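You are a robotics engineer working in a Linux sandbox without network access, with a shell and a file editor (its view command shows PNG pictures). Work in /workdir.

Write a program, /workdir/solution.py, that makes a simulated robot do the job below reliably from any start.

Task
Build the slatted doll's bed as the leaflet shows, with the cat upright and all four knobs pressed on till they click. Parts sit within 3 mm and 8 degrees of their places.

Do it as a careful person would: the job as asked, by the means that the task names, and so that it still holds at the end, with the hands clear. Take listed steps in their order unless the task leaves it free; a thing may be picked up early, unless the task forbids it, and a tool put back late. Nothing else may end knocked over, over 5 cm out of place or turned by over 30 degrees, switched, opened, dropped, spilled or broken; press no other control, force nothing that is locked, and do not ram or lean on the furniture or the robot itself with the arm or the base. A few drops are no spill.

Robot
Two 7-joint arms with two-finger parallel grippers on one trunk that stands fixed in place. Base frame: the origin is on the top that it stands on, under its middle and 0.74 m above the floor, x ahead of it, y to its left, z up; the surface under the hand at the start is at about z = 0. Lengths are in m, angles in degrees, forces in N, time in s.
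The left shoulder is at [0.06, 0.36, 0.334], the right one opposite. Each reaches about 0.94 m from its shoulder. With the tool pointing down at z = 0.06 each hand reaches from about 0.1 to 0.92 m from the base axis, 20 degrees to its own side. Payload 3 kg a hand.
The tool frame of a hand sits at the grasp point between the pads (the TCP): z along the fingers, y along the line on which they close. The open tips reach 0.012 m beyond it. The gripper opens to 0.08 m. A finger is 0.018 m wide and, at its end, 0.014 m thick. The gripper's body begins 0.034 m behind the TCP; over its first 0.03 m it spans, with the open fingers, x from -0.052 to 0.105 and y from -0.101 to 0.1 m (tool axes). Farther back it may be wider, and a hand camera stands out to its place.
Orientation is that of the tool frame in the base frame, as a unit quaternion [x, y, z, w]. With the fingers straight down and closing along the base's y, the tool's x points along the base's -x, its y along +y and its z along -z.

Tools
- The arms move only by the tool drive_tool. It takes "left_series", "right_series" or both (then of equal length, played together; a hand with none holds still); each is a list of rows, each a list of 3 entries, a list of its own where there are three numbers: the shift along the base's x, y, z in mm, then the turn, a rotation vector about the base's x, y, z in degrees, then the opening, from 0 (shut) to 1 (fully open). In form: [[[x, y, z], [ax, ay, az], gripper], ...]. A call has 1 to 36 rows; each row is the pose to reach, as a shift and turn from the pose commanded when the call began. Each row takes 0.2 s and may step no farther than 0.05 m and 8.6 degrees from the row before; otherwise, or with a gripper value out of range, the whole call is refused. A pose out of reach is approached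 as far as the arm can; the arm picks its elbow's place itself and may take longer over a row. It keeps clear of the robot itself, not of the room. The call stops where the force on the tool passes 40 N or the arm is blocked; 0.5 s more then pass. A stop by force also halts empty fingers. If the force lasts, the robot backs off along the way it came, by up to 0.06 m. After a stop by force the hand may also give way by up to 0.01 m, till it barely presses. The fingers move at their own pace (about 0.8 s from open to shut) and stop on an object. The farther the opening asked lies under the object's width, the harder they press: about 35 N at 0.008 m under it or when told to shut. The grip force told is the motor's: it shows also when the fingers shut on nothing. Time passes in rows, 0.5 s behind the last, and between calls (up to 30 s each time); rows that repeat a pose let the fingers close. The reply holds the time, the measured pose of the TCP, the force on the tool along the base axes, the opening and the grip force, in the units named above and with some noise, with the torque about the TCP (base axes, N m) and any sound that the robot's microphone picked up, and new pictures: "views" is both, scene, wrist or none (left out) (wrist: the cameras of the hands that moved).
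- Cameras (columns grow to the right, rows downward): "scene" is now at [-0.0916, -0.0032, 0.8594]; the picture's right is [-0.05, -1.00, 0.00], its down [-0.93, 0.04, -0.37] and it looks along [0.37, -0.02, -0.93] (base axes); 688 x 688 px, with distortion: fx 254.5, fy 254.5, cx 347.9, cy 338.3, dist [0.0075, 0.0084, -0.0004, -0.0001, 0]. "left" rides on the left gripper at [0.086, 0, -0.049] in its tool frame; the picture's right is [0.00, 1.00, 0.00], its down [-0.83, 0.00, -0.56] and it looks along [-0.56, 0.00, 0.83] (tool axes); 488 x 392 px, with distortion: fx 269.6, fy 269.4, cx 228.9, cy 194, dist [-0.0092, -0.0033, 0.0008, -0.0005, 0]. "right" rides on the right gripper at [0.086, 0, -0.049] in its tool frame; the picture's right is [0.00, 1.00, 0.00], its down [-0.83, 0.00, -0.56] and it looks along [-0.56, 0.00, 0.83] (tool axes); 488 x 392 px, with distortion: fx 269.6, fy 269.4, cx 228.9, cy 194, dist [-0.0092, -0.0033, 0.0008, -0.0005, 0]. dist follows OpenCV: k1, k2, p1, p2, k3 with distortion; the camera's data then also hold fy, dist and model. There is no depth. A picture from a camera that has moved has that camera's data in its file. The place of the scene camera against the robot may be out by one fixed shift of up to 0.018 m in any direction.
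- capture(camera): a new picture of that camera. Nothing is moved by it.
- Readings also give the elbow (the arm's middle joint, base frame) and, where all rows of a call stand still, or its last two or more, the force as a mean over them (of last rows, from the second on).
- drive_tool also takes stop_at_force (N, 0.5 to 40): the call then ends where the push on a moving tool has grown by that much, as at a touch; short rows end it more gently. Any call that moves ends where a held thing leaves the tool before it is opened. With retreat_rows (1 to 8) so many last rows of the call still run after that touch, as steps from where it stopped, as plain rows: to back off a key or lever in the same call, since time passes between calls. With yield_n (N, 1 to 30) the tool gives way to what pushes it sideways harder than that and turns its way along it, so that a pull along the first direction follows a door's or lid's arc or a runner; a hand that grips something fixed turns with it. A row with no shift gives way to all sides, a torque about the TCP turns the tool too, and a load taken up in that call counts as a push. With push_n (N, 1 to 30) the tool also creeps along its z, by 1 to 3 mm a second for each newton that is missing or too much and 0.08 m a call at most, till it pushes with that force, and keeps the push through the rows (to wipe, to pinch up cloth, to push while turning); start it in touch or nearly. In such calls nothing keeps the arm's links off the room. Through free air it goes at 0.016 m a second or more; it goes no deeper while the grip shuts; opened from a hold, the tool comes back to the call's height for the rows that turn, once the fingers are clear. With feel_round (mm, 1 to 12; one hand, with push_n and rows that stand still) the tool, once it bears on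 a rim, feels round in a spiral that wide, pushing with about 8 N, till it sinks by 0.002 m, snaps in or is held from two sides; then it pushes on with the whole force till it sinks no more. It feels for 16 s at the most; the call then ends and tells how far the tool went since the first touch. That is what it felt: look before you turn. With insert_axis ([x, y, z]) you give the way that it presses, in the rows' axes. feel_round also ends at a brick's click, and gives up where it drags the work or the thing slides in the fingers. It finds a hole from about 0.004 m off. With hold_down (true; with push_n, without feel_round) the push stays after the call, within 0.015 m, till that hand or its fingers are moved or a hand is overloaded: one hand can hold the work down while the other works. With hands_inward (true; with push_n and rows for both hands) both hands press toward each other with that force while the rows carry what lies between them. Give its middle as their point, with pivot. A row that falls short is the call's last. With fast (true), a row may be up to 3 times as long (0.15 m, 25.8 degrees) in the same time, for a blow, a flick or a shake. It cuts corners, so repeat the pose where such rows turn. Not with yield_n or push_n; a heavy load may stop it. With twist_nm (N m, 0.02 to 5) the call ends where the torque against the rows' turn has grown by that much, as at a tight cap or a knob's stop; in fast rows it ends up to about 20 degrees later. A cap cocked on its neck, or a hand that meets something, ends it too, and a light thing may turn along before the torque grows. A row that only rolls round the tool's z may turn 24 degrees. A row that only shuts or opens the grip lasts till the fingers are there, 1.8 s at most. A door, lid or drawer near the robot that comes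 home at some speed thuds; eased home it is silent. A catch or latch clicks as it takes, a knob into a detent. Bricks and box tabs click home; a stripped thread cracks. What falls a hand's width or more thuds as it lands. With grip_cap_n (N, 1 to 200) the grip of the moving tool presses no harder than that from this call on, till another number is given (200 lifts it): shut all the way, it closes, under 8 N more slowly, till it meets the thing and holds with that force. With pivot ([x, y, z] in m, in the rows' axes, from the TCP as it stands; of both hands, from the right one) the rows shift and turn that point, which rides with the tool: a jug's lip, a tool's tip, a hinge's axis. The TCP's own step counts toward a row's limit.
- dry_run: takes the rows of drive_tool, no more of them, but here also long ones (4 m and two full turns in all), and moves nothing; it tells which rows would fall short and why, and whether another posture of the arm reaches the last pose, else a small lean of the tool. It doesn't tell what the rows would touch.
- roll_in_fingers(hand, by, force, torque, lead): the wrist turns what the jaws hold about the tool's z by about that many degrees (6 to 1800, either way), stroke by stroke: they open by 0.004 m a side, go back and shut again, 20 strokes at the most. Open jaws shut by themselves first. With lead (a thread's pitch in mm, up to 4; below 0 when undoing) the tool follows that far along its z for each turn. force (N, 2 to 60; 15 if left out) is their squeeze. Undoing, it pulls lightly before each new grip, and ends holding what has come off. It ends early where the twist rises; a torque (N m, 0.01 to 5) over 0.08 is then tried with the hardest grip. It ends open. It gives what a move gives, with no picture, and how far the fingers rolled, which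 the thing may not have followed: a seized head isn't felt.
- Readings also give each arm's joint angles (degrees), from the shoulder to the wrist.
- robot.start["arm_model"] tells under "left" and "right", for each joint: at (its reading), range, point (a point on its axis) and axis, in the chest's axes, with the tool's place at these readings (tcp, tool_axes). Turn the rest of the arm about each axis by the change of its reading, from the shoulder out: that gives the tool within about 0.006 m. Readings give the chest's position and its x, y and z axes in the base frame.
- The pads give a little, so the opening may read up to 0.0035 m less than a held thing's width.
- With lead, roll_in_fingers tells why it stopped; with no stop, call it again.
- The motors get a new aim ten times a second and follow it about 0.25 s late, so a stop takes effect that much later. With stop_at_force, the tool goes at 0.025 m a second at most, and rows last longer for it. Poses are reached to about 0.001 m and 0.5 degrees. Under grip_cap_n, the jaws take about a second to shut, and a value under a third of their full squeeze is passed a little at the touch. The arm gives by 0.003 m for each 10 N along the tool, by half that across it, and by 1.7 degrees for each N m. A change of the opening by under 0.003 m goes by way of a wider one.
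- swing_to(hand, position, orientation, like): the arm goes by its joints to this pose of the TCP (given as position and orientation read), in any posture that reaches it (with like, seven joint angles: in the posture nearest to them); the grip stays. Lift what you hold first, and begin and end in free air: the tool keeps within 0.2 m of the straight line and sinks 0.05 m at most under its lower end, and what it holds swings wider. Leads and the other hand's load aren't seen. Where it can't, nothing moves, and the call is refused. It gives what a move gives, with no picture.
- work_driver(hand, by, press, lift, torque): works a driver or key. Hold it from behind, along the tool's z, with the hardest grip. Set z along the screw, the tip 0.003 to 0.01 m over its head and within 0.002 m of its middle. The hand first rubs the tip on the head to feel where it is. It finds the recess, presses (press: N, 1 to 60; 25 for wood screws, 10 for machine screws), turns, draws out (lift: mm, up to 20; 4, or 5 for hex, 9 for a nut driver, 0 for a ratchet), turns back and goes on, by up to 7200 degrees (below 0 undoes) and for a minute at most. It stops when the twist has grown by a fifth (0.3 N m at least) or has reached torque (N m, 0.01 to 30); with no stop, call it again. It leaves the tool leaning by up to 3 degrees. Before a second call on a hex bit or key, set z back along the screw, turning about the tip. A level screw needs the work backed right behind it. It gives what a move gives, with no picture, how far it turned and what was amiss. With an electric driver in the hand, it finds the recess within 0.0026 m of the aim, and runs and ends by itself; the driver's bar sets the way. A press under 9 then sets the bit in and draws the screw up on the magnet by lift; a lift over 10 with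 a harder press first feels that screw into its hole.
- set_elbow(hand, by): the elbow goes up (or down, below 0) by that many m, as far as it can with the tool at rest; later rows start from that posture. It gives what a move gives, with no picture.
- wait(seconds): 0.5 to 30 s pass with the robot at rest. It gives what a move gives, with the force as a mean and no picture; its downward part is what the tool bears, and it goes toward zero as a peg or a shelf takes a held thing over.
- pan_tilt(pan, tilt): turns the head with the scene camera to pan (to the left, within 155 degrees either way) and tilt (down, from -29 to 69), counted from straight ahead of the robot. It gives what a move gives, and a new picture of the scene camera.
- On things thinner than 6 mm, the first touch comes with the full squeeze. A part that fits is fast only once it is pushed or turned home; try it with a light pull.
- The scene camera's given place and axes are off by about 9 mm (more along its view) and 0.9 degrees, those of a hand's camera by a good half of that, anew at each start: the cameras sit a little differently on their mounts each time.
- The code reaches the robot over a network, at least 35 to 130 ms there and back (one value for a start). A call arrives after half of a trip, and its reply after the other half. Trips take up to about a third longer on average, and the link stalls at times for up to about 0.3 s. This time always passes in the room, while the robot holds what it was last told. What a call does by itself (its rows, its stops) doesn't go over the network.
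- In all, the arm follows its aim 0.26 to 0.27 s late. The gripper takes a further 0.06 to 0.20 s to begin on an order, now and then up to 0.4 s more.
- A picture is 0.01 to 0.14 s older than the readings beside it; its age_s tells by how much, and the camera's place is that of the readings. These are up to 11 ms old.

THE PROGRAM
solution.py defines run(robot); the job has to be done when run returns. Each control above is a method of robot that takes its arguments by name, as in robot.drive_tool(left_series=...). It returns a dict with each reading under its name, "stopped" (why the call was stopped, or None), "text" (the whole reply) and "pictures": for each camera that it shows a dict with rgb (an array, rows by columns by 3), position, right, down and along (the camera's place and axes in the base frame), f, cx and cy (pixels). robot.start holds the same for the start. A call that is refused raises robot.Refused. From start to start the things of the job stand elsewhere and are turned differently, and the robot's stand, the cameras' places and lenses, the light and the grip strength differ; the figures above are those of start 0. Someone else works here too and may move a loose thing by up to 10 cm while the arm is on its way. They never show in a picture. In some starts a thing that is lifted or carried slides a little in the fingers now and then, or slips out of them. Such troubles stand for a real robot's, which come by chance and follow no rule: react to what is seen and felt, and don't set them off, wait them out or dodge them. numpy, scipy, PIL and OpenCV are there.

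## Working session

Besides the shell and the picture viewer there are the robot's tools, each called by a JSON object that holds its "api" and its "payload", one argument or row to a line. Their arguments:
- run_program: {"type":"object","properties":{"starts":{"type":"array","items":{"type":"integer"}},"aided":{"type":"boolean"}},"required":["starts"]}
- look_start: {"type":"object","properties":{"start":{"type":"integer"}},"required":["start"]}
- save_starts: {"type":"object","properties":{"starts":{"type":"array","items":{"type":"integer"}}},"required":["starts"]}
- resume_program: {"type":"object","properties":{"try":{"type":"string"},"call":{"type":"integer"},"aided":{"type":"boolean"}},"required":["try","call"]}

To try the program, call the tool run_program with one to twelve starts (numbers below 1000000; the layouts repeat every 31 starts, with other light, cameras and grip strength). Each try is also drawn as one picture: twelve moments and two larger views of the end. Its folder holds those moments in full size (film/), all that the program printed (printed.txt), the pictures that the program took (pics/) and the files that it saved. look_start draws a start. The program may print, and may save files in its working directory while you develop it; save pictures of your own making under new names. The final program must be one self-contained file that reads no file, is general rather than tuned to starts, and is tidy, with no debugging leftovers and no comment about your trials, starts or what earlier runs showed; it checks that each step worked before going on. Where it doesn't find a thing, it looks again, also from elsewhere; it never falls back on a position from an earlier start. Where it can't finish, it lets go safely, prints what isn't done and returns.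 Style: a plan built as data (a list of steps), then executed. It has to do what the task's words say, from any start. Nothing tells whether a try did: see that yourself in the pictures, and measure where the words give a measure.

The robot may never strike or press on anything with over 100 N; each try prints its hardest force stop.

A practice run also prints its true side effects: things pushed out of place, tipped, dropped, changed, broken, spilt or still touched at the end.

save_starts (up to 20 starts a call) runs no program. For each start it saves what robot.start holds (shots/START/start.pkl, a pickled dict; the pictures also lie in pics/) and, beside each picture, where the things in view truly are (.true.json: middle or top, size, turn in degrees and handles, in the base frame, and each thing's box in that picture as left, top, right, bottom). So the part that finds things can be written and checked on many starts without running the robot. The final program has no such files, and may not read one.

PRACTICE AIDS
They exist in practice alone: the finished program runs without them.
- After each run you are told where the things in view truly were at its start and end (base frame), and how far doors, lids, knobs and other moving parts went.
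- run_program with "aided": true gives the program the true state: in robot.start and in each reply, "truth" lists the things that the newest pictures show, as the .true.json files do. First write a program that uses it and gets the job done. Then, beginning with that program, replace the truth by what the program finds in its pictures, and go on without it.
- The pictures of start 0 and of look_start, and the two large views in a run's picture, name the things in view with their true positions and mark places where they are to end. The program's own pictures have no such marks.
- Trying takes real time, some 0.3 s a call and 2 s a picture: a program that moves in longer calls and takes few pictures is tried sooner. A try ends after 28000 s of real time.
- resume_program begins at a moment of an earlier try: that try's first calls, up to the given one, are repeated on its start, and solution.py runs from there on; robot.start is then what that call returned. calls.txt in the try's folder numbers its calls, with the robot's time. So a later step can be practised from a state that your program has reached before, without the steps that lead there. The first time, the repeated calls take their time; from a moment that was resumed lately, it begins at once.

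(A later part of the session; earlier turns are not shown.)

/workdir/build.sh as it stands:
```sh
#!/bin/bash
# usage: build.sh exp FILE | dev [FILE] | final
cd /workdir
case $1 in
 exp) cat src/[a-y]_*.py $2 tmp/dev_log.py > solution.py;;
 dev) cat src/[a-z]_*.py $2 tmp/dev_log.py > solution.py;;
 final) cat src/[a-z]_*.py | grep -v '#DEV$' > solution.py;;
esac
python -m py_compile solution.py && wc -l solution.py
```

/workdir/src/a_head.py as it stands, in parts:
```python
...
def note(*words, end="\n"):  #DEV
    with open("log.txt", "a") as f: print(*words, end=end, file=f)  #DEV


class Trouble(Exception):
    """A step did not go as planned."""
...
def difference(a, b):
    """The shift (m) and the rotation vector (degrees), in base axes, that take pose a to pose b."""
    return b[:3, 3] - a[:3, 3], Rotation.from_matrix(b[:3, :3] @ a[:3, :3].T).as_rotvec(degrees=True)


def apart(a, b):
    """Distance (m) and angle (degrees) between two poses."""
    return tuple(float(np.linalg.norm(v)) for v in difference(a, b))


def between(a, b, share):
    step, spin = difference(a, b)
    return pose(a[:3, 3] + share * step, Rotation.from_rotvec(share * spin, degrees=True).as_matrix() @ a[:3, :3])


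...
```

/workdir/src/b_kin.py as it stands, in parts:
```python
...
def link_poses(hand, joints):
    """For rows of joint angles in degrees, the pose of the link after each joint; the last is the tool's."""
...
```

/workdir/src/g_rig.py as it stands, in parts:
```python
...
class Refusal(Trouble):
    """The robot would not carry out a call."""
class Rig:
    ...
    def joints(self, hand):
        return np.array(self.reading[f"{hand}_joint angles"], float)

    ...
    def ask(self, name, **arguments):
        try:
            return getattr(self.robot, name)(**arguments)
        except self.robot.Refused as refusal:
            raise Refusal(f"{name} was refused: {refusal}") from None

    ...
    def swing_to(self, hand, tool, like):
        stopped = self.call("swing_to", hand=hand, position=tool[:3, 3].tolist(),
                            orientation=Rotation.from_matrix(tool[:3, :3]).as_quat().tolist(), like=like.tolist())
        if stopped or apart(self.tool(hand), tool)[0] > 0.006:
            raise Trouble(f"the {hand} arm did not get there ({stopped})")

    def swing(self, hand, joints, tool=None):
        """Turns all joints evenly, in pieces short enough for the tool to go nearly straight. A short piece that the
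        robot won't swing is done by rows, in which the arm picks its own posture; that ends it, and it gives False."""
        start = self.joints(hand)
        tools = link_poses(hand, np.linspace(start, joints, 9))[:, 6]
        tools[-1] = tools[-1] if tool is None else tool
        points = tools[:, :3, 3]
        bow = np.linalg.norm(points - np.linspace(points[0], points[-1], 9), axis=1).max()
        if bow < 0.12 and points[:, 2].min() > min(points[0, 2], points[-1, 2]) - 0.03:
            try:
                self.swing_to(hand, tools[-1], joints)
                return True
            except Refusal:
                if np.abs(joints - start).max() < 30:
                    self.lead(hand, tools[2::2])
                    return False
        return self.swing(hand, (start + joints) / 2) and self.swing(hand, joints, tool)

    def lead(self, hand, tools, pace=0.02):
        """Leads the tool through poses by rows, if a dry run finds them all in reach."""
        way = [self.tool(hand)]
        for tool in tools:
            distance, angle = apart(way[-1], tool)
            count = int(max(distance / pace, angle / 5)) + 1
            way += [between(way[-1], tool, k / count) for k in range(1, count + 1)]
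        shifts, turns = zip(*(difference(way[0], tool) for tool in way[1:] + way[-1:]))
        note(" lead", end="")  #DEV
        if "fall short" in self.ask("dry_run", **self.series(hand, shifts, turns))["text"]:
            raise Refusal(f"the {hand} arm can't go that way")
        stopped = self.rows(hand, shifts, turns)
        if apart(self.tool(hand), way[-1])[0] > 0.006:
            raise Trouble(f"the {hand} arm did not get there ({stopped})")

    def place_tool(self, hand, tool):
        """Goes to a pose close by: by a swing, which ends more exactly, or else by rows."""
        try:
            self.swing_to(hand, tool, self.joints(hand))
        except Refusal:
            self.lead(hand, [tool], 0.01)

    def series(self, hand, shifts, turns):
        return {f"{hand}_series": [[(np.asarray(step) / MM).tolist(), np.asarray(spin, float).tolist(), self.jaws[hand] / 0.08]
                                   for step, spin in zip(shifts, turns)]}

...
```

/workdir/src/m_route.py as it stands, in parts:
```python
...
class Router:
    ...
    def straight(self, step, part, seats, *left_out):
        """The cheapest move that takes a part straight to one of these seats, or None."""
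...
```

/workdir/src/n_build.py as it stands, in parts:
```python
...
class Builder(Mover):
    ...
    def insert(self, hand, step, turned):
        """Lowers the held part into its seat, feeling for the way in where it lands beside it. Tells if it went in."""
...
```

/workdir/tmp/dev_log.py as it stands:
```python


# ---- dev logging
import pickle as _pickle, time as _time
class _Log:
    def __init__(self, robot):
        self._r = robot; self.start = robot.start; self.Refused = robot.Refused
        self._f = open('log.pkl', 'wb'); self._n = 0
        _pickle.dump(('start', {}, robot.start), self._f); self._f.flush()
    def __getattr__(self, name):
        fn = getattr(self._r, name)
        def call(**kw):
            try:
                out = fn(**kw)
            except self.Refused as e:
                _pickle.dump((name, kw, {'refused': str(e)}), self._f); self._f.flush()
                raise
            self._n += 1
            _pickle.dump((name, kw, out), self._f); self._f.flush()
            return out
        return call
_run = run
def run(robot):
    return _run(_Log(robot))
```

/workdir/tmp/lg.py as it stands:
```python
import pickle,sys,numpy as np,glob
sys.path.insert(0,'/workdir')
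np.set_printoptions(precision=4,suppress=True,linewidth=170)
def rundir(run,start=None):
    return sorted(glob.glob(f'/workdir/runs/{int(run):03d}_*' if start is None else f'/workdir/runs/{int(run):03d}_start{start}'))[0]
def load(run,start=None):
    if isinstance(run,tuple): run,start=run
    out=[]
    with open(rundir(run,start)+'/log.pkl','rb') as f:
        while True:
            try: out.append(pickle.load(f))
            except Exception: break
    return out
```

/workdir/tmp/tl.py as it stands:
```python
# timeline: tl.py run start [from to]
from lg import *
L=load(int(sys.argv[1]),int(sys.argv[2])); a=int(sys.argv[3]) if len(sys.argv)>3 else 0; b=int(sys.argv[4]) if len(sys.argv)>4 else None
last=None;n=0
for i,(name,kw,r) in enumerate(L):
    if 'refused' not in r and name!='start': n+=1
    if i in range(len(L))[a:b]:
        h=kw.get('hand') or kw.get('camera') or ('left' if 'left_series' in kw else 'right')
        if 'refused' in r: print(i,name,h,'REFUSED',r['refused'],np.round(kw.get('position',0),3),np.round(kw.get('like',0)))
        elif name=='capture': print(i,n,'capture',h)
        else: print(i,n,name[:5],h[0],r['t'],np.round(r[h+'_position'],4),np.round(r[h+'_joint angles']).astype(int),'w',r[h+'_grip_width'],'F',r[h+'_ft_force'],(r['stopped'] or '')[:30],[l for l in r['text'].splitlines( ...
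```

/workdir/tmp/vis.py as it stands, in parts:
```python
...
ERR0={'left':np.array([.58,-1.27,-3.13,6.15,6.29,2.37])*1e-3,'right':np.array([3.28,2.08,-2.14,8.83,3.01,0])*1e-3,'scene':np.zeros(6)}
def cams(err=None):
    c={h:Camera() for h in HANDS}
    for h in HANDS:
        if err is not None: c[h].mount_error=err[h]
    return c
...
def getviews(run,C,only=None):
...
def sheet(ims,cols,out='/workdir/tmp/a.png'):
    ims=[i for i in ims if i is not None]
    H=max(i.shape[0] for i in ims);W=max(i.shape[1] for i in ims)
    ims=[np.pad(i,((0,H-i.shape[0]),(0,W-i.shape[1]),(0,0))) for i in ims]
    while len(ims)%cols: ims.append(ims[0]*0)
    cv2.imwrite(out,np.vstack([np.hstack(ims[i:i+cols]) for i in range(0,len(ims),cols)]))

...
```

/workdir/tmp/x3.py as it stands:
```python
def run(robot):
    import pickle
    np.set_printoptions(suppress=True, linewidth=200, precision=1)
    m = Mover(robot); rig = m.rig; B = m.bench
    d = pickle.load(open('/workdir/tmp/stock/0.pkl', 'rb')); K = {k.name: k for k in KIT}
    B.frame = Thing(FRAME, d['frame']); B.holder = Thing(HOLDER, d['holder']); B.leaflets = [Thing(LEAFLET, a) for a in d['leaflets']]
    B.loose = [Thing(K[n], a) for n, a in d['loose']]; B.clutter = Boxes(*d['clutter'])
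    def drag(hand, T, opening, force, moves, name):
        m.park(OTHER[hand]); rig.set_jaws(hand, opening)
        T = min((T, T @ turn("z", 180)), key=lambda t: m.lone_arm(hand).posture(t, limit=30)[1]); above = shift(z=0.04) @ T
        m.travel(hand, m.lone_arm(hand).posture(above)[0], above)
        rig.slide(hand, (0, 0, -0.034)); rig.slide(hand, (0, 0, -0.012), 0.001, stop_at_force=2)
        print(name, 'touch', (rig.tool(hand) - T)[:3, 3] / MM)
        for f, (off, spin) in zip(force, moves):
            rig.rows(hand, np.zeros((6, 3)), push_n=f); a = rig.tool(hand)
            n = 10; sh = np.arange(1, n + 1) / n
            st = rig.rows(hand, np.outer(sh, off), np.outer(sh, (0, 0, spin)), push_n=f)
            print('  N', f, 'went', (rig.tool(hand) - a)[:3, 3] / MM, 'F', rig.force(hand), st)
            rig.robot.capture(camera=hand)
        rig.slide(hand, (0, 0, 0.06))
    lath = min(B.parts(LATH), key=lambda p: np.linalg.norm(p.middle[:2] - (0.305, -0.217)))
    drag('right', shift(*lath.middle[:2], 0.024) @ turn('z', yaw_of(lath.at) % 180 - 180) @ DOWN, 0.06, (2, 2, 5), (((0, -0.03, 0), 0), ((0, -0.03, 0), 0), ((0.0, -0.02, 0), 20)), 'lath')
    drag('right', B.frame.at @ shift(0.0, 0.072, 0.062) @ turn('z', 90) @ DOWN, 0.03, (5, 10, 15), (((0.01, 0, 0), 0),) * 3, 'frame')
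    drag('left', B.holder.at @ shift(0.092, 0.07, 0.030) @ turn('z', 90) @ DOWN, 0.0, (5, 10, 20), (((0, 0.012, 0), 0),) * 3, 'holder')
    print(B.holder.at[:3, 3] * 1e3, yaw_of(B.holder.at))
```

```bash
cd /workdir && sed -i "s/        elif name=='capture': print/        elif name=='dry_run': print(i,n,'dry',r['text'][:150])\n        elif name=='capture': print/" tmp/tl.py && python tmp/tl.py 26 0 6 44 | grep -v "every row" | cut -c1-130
```

```text
6 5 swing r 8.4 [ 0.2473 -0.215   0.0926] [-64  57  83 158 -52  76  -4] w 0.06 F [0.1, 0.0, 0.3]  
7 swing_to right REFUSED it found no way there; nothing moved [ 0.306 -0.216  0.184] [-89.  82. 105. 168. -73.  85. -10.]
9 7 drive r 11.2 [ 0.3059 -0.2175  0.1835] [-101   55  118  171  -57   59  -21] w 0.06 F [-0.7, 0.3, -0.7]  
10 swing_to right REFUSED it found no way there; nothing moved [ 0.306 -0.216  0.064] [-74.  43.  78. 167. -87.  42.  -4.]
11 swing_to right REFUSED it found no way there; nothing moved [ 0.311 -0.207  0.124] [-88.  49.  98. 169. -72.  51. -12.]
13 9 drive r 12.9 [ 0.3103 -0.2048  0.1251] [-99  28 114 171 -52  32 -24] w 0.06 F [-0.6, 0.2, -0.7]  
14 swing_to right REFUSED it found no way there; nothing moved [ 0.306 -0.216  0.064] [-74.  43.  78. 167. -87.  42.  -4.]
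15 swing_to right REFUSED it found no way there; nothing moved [ 0.314 -0.209  0.107] [-87.  35.  96. 169. -69.  37. -14.]
17 11 drive r 14.6 [ 0.316  -0.2088  0.1057] [-95  20 109 171 -50  23 -26] w 0.06 F [-0.1, -0.1, -1.0]  
18 swing_to right REFUSED it found no way there; nothing moved [ 0.306 -0.216  0.064] [-74.  43.  78. 167. -87.  42.  -4.]
19 swing_to right REFUSED it found no way there; nothing moved [ 0.315 -0.211  0.099] [-85.  31.  94. 169. -69.  32. -15.]
21 13 drive r 16.4 [ 0.3139 -0.211   0.0989] [-94  17 109 172 -49  19 -28] w 0.06 F [0.2, -0.2, 0.0]  
22 swing_to right REFUSED it found no way there; nothing moved [ 0.306 -0.216  0.064] [-74.  43.  78. 167. -87.  42.  -4.]
23 swing_to right REFUSED it found no way there; nothing moved [ 0.313 -0.211  0.097] [-84.  30.  94. 169. -68.  31. -16.]
25 15 drive r 18.1 [ 0.3153 -0.211   0.0968] [-93  16 108 172 -48  18 -28] w 0.06 F [0.8, -0.1, -0.7]  
26 swing_to right REFUSED it found no way there; nothing moved [ 0.306 -0.216  0.064] [-74.  43.  78. 167. -87.  42.  -4.]
27 swing_to right REFUSED it found no way there; nothing moved [ 0.313 -0.211  0.095] [-84.  29.  93. 169. -68.  30. -16.]
29 17 drive r 19.8 [ 0.3095 -0.2119  0.0957] [-95  16 109 173 -47  18 -30] w 0.06 F [0.3, -0.2, 0.3]  
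30 swing_to right REFUSED it found no way there; nothing moved [ 0.306 -0.216  0.064] [-74.  43.  78. 167. -87.  42.  -4.]
31 swing_to right REFUSED it found no way there; nothing moved [ 0.31  -0.21   0.096] [-85.  29.  94. 170. -67.  30. -17.]
33 19 drive r 21.5 [ 0.3112 -0.2095  0.0956] [-93  16 108 172 -46  18 -31] w 0.06 F [0.2, -0.2, 0.1]  
34 swing_to right REFUSED it found no way there; nothing moved [ 0.306 -0.216  0.064] [-74.  43.  78. 167. -87.  42.  -4.]
35 swing_to right REFUSED it found no way there; nothing moved [ 0.309 -0.209  0.095] [-84.  29.  93. 170. -66.  30. -18.]
37 21 drive r 23.2 [ 0.3093 -0.2105  0.0954] [-93  16 108 172 -45  19 -31] w 0.06 F [0.0, 0.1, 0.3]  
38 swing_to right REFUSED it found no way there; nothing moved [ 0.306 -0.216  0.064] [-74.  43.  78. 167. -87.  42.  -4.]
39 swing_to right REFUSED it found no way there; nothing moved [ 0.309 -0.21   0.095] [-84.  29.  93. 169. -66.  30. -18.]
41 23 drive r 25.0 [ 0.3094 -0.2097  0.094 ] [-92  16 107 172 -45  19 -32] w 0.06 F [-0.5, 0.1, -0.2]  
42 swing_to right REFUSED it found no way there; nothing moved [ 0.306 -0.216  0.064] [-74.  43.  78. 167. -87.  42.  -4.]
43 swing_to right REFUSED it found no way there; nothing moved [ 0.308 -0.21   0.094] [-83.  29.  93. 169. -66.  30. -18.]
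```

```bash
cd /workdir && python - <<'EOF'
p='/workdir/src/g_rig.py'; s=open(p).read()
a=s.index("    def swing(self, hand"); b=s.index("    def place_tool(self")
s=s[:a]+'''    def swing(self, hand, joints, tool=None):
        """Turns all joints evenly, in pieces short enough for the tool to go nearly straight. Close to the robot's
        body swings are refused: there it goes on by rows, in which the arm picks its own posture, and gives False."""
        rows = np.linspace(self.joints(hand), joints, 17)
        tools = link_poses(hand, rows)[:, 6]
        tools[-1] = tools[-1] if tool is None else tool
        for end in (16, 8, 4, 2):
            points = tools[:end + 1, :3, 3]
            bow = np.linalg.norm(points - np.linspace(points[0], points[-1], end + 1), axis=1).max()
            if bow < 0.12 and points[:, 2].min() > min(points[0, 2], points[-1, 2]) - 0.03:
                try:
                    self.swing_to(hand, tools[end], rows[end])
                    return end == 16 or self.swing(hand, joints, tool)
                except Refusal:
                    if np.abs(rows[end] - rows[0]).max() < 40:
                        break
        if not any(self.lead(hand, tools[2:end + 1:2]) for end in (16, 8, 4)):
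            raise Refusal(f"the {hand} arm can't go that way")
        return False

    def lead(self, hand, tools, pace=0.025):
        """Leads the tool through poses by rows, if a dry run finds them all in reach. Tells whether it did."""
        way = [self.tool(hand)]
        for tool in tools:
            distance, angle = apart(way[-1], tool)
            count = int(max(distance / pace, angle / 6)) + 1
            way += [between(way[-1], tool, k / count) for k in range(1, count + 1)]
        shifts, turns = zip(*(difference(way[0], tool) for tool in way[1:] + way[-1:]))
        if len(way) > 36 or np.linalg.norm(turns, axis=1).max() > 170:
            return False
        if "fall short" in self.ask("dry_run", **self.series(hand, shifts, turns))["text"]:
            return False
        note(" lead", end="")  #DEV
        stopped = self.rows(hand, shifts, turns)
        if apart(self.tool(hand), way[-1])[0] > 0.006:
            raise Trouble(f"the {hand} arm did not get there ({stopped})")
        return True

'''+s[b:]
s=s.replace('''            self.lead(hand, [tool], 0.01)
''','''            if not self.lead(hand, [tool], 0.01):
                raise
''')
open(p,'w').write(s)
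EOF
sed -i "s/    drag('right', shift(\*lath/    drag('left', shift(*lath/" tmp/x3.py; ./build.sh exp tmp/x3.py
```

```text
1986 solution.py
```

{"api": "run_program", "payload": {
  "starts": [0]
}}

```text
start 0: the program ran to its end; ended at 87 s after 54 calls; force stops 3, the hardest at 40 N; side effects: none; picture: runs/027_start0/film.png
truly, at the start (base frame, m): doll bed frame middle [0.315, 0.071, 0.025], turned -93.0 degrees; bed lath middle [0.301, -0.094, 0.006], turned -90.0 degrees; bed lath middle [0.286, -0.163, 0.006], turned -95.0 degrees; bed lath middle [0.305, -0.217, 0.006], turned -90.0 degrees; bed lath middle [0.129, -0.014, 0.006], turned 0.0 degrees; bed lath middle [0.146, -0.214, 0.006], turned 174.0 degrees; headboard slat middle [0.346, 0.407, 0.06], turned -85.0 degrees; headboard slat middle [0.35, 0.356, 0.06], turned -85.0 degrees; headboard slat middle [0.354, 0.304, 0.06], turned -85.0 degrees; headboard slat middle [0.358, 0.252, 0.06], turned -85.0 degrees; footboard panel middle [0.29, 0.327, 0.04], turned -85.0 degrees; tall bed post middle [0.407, 0.412, 0.069], turned -85.0 degrees; tall bed post middle [0.412, 0.361, 0.069], turned -85.0 degrees; head rail middle [0.425, -0.178, 0.008], turned -170.0 degrees; short bed post middle [0.474, 0.4, 0.043], turned -10.0 degrees; short bed post middle [0.187, 0.266, 0.043], turned -83.0 degrees
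truly, at the end (base frame, m): doll bed frame middle [0.315, 0.071, 0.025], turned -93.0 degrees; bed lath middle [0.301, -0.094, 0.006], turned -90.0 degrees; bed lath middle [0.286, -0.163, 0.006], turned -95.0 degrees; bed lath middle [0.306, -0.294, 0.006], turned -73.0 degrees; bed lath middle [0.129, -0.014, 0.006], turned 0.0 degrees; bed lath middle [0.146, -0.214, 0.006], turned 174.0 degrees; headboard slat middle [0.345, 0.41, 0.06], turned -86.0 degrees; headboard slat middle [0.349, 0.358, 0.06], turned -86.0 degrees; headboard slat middle [0.353, 0.306, 0.06], turned -86.0 degrees; headboard slat middle [0.357, 0.254, 0.06], turned -86.0 degrees; footboard panel middle [0.289, 0.33, 0.04], turned -86.0 degrees; tall bed post middle [0.407, 0.414, 0.069], turned -86.0 degrees; tall bed post middle [0.41, 0.371, 0.069], turned -86.0 degrees; head rail middle [0.425, -0.178, 0.008], turned -170.0 degrees; short bed post middle [0.187, 0.266, 0.043], turned -83.0 degrees; foot rail middle [0.494, -0.35, 0.008], turned -2.0 degrees
lath touch [-0.2 -0.1 -0.7]
  N 2 went [ -0.2 -29.8   0.1] F [0.4 1.2 2.8] None
  N 2 went [  0.  -29.5  -0.1] F [0.5 0.7 2.2] None
  N 5 went [  0.1 -19.8   0.1] F [0.3 1.1 5.7] None
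frame touch [0.1 0.2 0.4]
  N 5 went [ 9.8 -0.2 -0.1] F [-2.8  0.8  4.4] None
  N 10 went [10.4  0.4  0. ] F [-6.7 -2.2 11.2] None
  N 15 went [11.1 -0.5 -0.8] F [-2.  -4.2 15.3] None
holder touch [-1.4  0.5  0.2]
  N 5 went [0.4 8.1 0.1] F [0.4 0.3 0.9] stopped in row 8 (left hand): the force on the tool passed its limit at 40 N (the readings are from after the stop); the commanded pose is now the measured one
  N 10 went [-0.4  4.5  0. ] F [-0.1  1.5  1.7] stopped in row 7 (left hand): the force on the tool passed its limit at 40 N (the readings are from after the stop); the commanded pose is now the measured one
  N 20 went [0.3 1.7 1.4] F [-0.2 -0.7  0.7] stopped in row 8 (left hand): the force on the tool passed its limit at 40 N (the readings are from after the stop); the commanded pose is now the measured one
[352.3 329.8   0. ] -85.23708140457052
```

```bash
cd /workdir && python tmp/tl.py 27 0 36 60 | cut -c1-190; ls runs/027_start0/film runs/027_start0/pics; python - <<'EOF'
import sys; sys.path.insert(0,'/workdir/tmp')
from vis import *
V=getviews((27,0),cams(ERR0))
sheet([np.ascontiguousarray(v.rgb[::-1,::-1,::-1]) for v in V[3:]],3)
EOF
```

```text
36 35 drive r 58.3 [0.4176 0.0676 0.1166] [ 49  21   1 126   0  33  54] w 0.0305 F [0.9, 0.1, 0.8]  
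37 36 swing r 61.3 [ 0.5684 -0.3819  0.3406] [ -2  -7   0 125   0  62   5] w 0.0305 F [-0.2, -1.1, 0.4]  
38 37 swing r 63.6 [ 0.2657 -0.653   0.516 ] [-54 -35  -1 125   0  90 -45] w 0.0305 F [-0.3, 0.5, -0.1]  
39 38 drive l 64.9 [0.2656 0.6534 0.5155] [-54 -35  -1 125  -1  90 -44] w 0.0003 F [-0.6, 0.2, 0.1]  
40 39 swing l 67.1 [0.4681 0.4966 0.3125] [ -14  -19   -4  142   -1   57 -101] w 0.0003 F [-0.4, 0.0, -0.7]  
41 40 swing l 69.2 [0.4293 0.2433 0.1304] [  22   -3   -5  159    0   24 -158] w 0.0003 F [-0.2, -0.3, -0.4]  
42 41 swing l 70.3 [0.4299 0.2437 0.0702] [  16    9    2  158   -1   13 -157] w 0.0003 F [-1.1, -0.8, 0.3]  
43 42 drive l 71.7 [0.4279 0.2457 0.0356] [  16   16    1  157   -2    7 -156] w 0.0003 F [0.4, 0.1, -0.6]  
44 43 drive l 73.9 [0.4283 0.2444 0.0302] [  16   18    1  156   -3    6 -156] w 0.0003 F [0.3, 0.4, 0.2] stopped in row 9 (left hand):  
45 44 drive l 75.7 [0.4283 0.2443 0.0301] [  16   18    1  156   -3    6 -156] w 0.0003 F [-5.1, 1.0, 6.5]  
46 45 drive l 77.8 [0.4287 0.2524 0.0302] [  14   18    1  156   -3    6 -157] w 0.0009 F [0.4, 0.3, 0.9] stopped in row 8 (left hand):  
47 46 capture left
48 47 drive l 79.6 [0.4289 0.2514 0.0302] [  14   18    1  156   -3    6 -157] w 0.0 F [-2.3, 0.4, 9.7]  
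49 48 drive l 81.5 [0.4285 0.2559 0.0302] [  14   18    1  157   -3    6 -157] w 0.0 F [-0.1, 1.5, 1.7] stopped in row 7 (left hand):  
50 49 capture left
51 50 drive l 83.4 [0.4285 0.2559 0.0301] [  14   18    1  157   -4    6 -157] w 0.0001 F [-6.0, 1.2, 21.4]  
52 51 drive l 85.5 [0.4288 0.2576 0.0315] [  13   17    2  157   -4    6 -157] w 0.0 F [-0.2, -0.7, 0.7] stopped in row 8 (left hand):  
53 52 capture left
54 53 drive l 87.3 [0.4291 0.2579 0.09  ] [  10    5    5  159   -1   16 -159] w 0.0 F [0.7, -0.4, -0.2]  
runs/027_start0/film:
00_0s.png
01_7s.png
02_20s.png
03_26s.png
04_32s.png
05_43s.png
06_50s.png
07_64s.png
08_69s.png
09_76s.png
10_87s.png
11_87s.png

runs/027_start0/pics:
000_left.json
000_left.png
000_right.json
000_right.png
000_scene.json
000_scene.png
011_left.json
011_left.png
015_left.json
015_left.png
018_left.json
018_left.png
036_right.json
036_right.png
040_right.json
040_right.png
044_right.json
044_right.png
059_left.json
059_left.png
063_left.json
063_left.png
066_left.json
066_left.png
```

View /workdir/tmp/a.png

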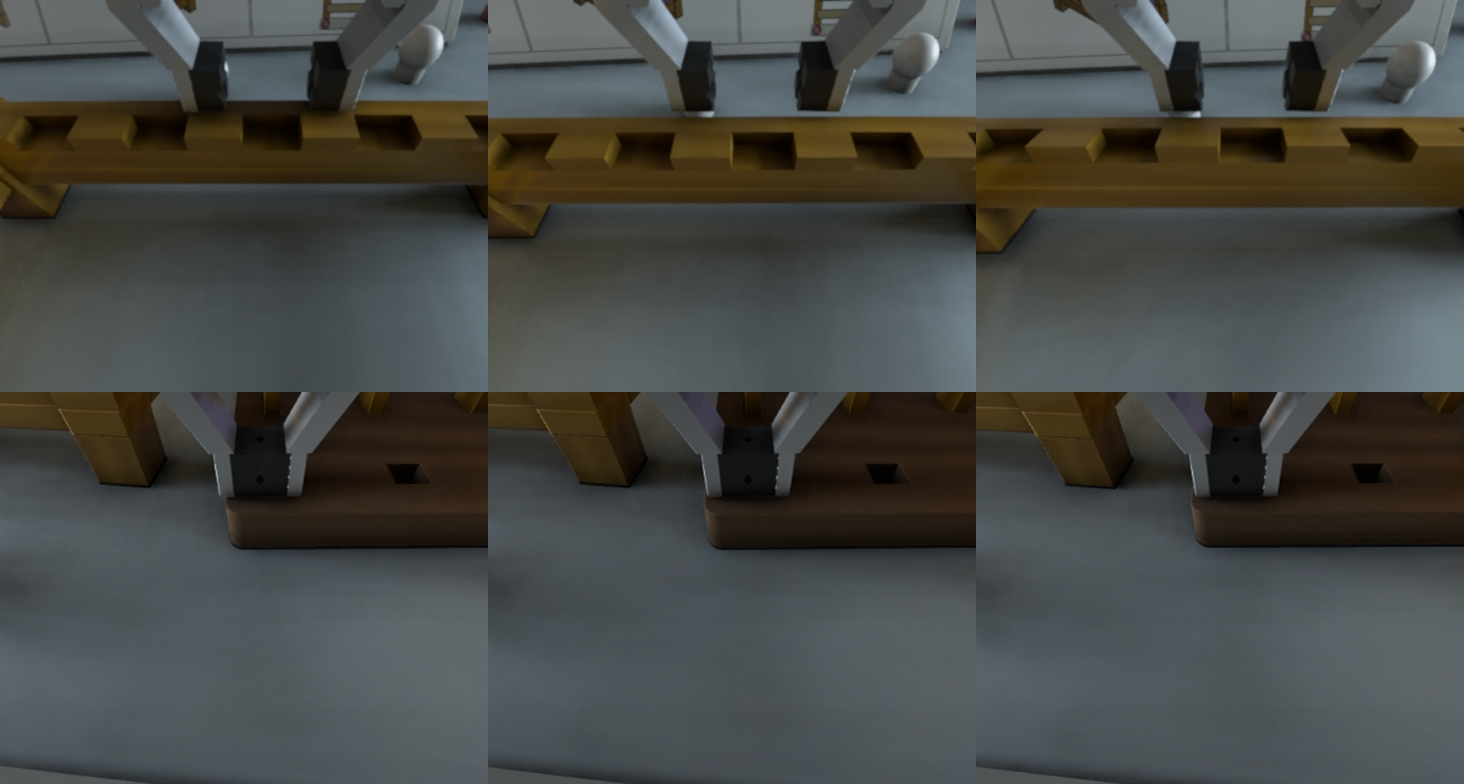

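```bash
cd /workdir && wc -l src/* && cat build.sh && cat tmp/r1.py
```

```text
   93 src/a_head.py
   73 src/b_kin.py
  133 src/c_boxes.py
  189 src/d_shape.py
  206 src/e_view.py
  130 src/f_reach.py
  129 src/g_rig.py
   52 src/h_calibrate.py
  177 src/i_find.py
  117 src/j_bench.py
  155 src/k_grasp.py
  119 src/l_eyes.py
  130 src/m_route.py
  232 src/n_build.py
   26 src/z_plan.py
 1961 total
#!/bin/bash
# usage: build.sh exp FILE | dev [FILE] | final
cd /workdir
case $1 in
 exp) cat src/[a-y]_*.py $2 tmp/dev_log.py > solution.py;;
 dev) cat src/[a-z]_*.py $2 tmp/dev_log.py > solution.py;;
 final) cat src/[a-z]_*.py | grep -v '#DEV$' > solution.py;;
esac
python -m py_compile solution.py && wc -l solution.py


def run(robot):
    import pickle
    np.set_printoptions(suppress=True, linewidth=200)
    b = Builder(robot)
    b.survey()
    B = b.bench
    pickle.dump(dict(frame=B.frame.at, holder=B.holder.at, leaflets=[l.at for l in B.leaflets], loose=[(p.kind.name, p.at) for p in B.loose], clutter=(B.clutter.where, B.clutter.half)), open('stock.pkl', 'wb'))
    note({k.name: b.bench.lacking(k) for k in KIT if b.bench.lacking(k)})
    for k, step in enumerate(PLAN):
        try:
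            b.carry_out(PLAN[k:])
        except Trouble as e:
            print('TROUBLE', step.name, repr(e)); break
```

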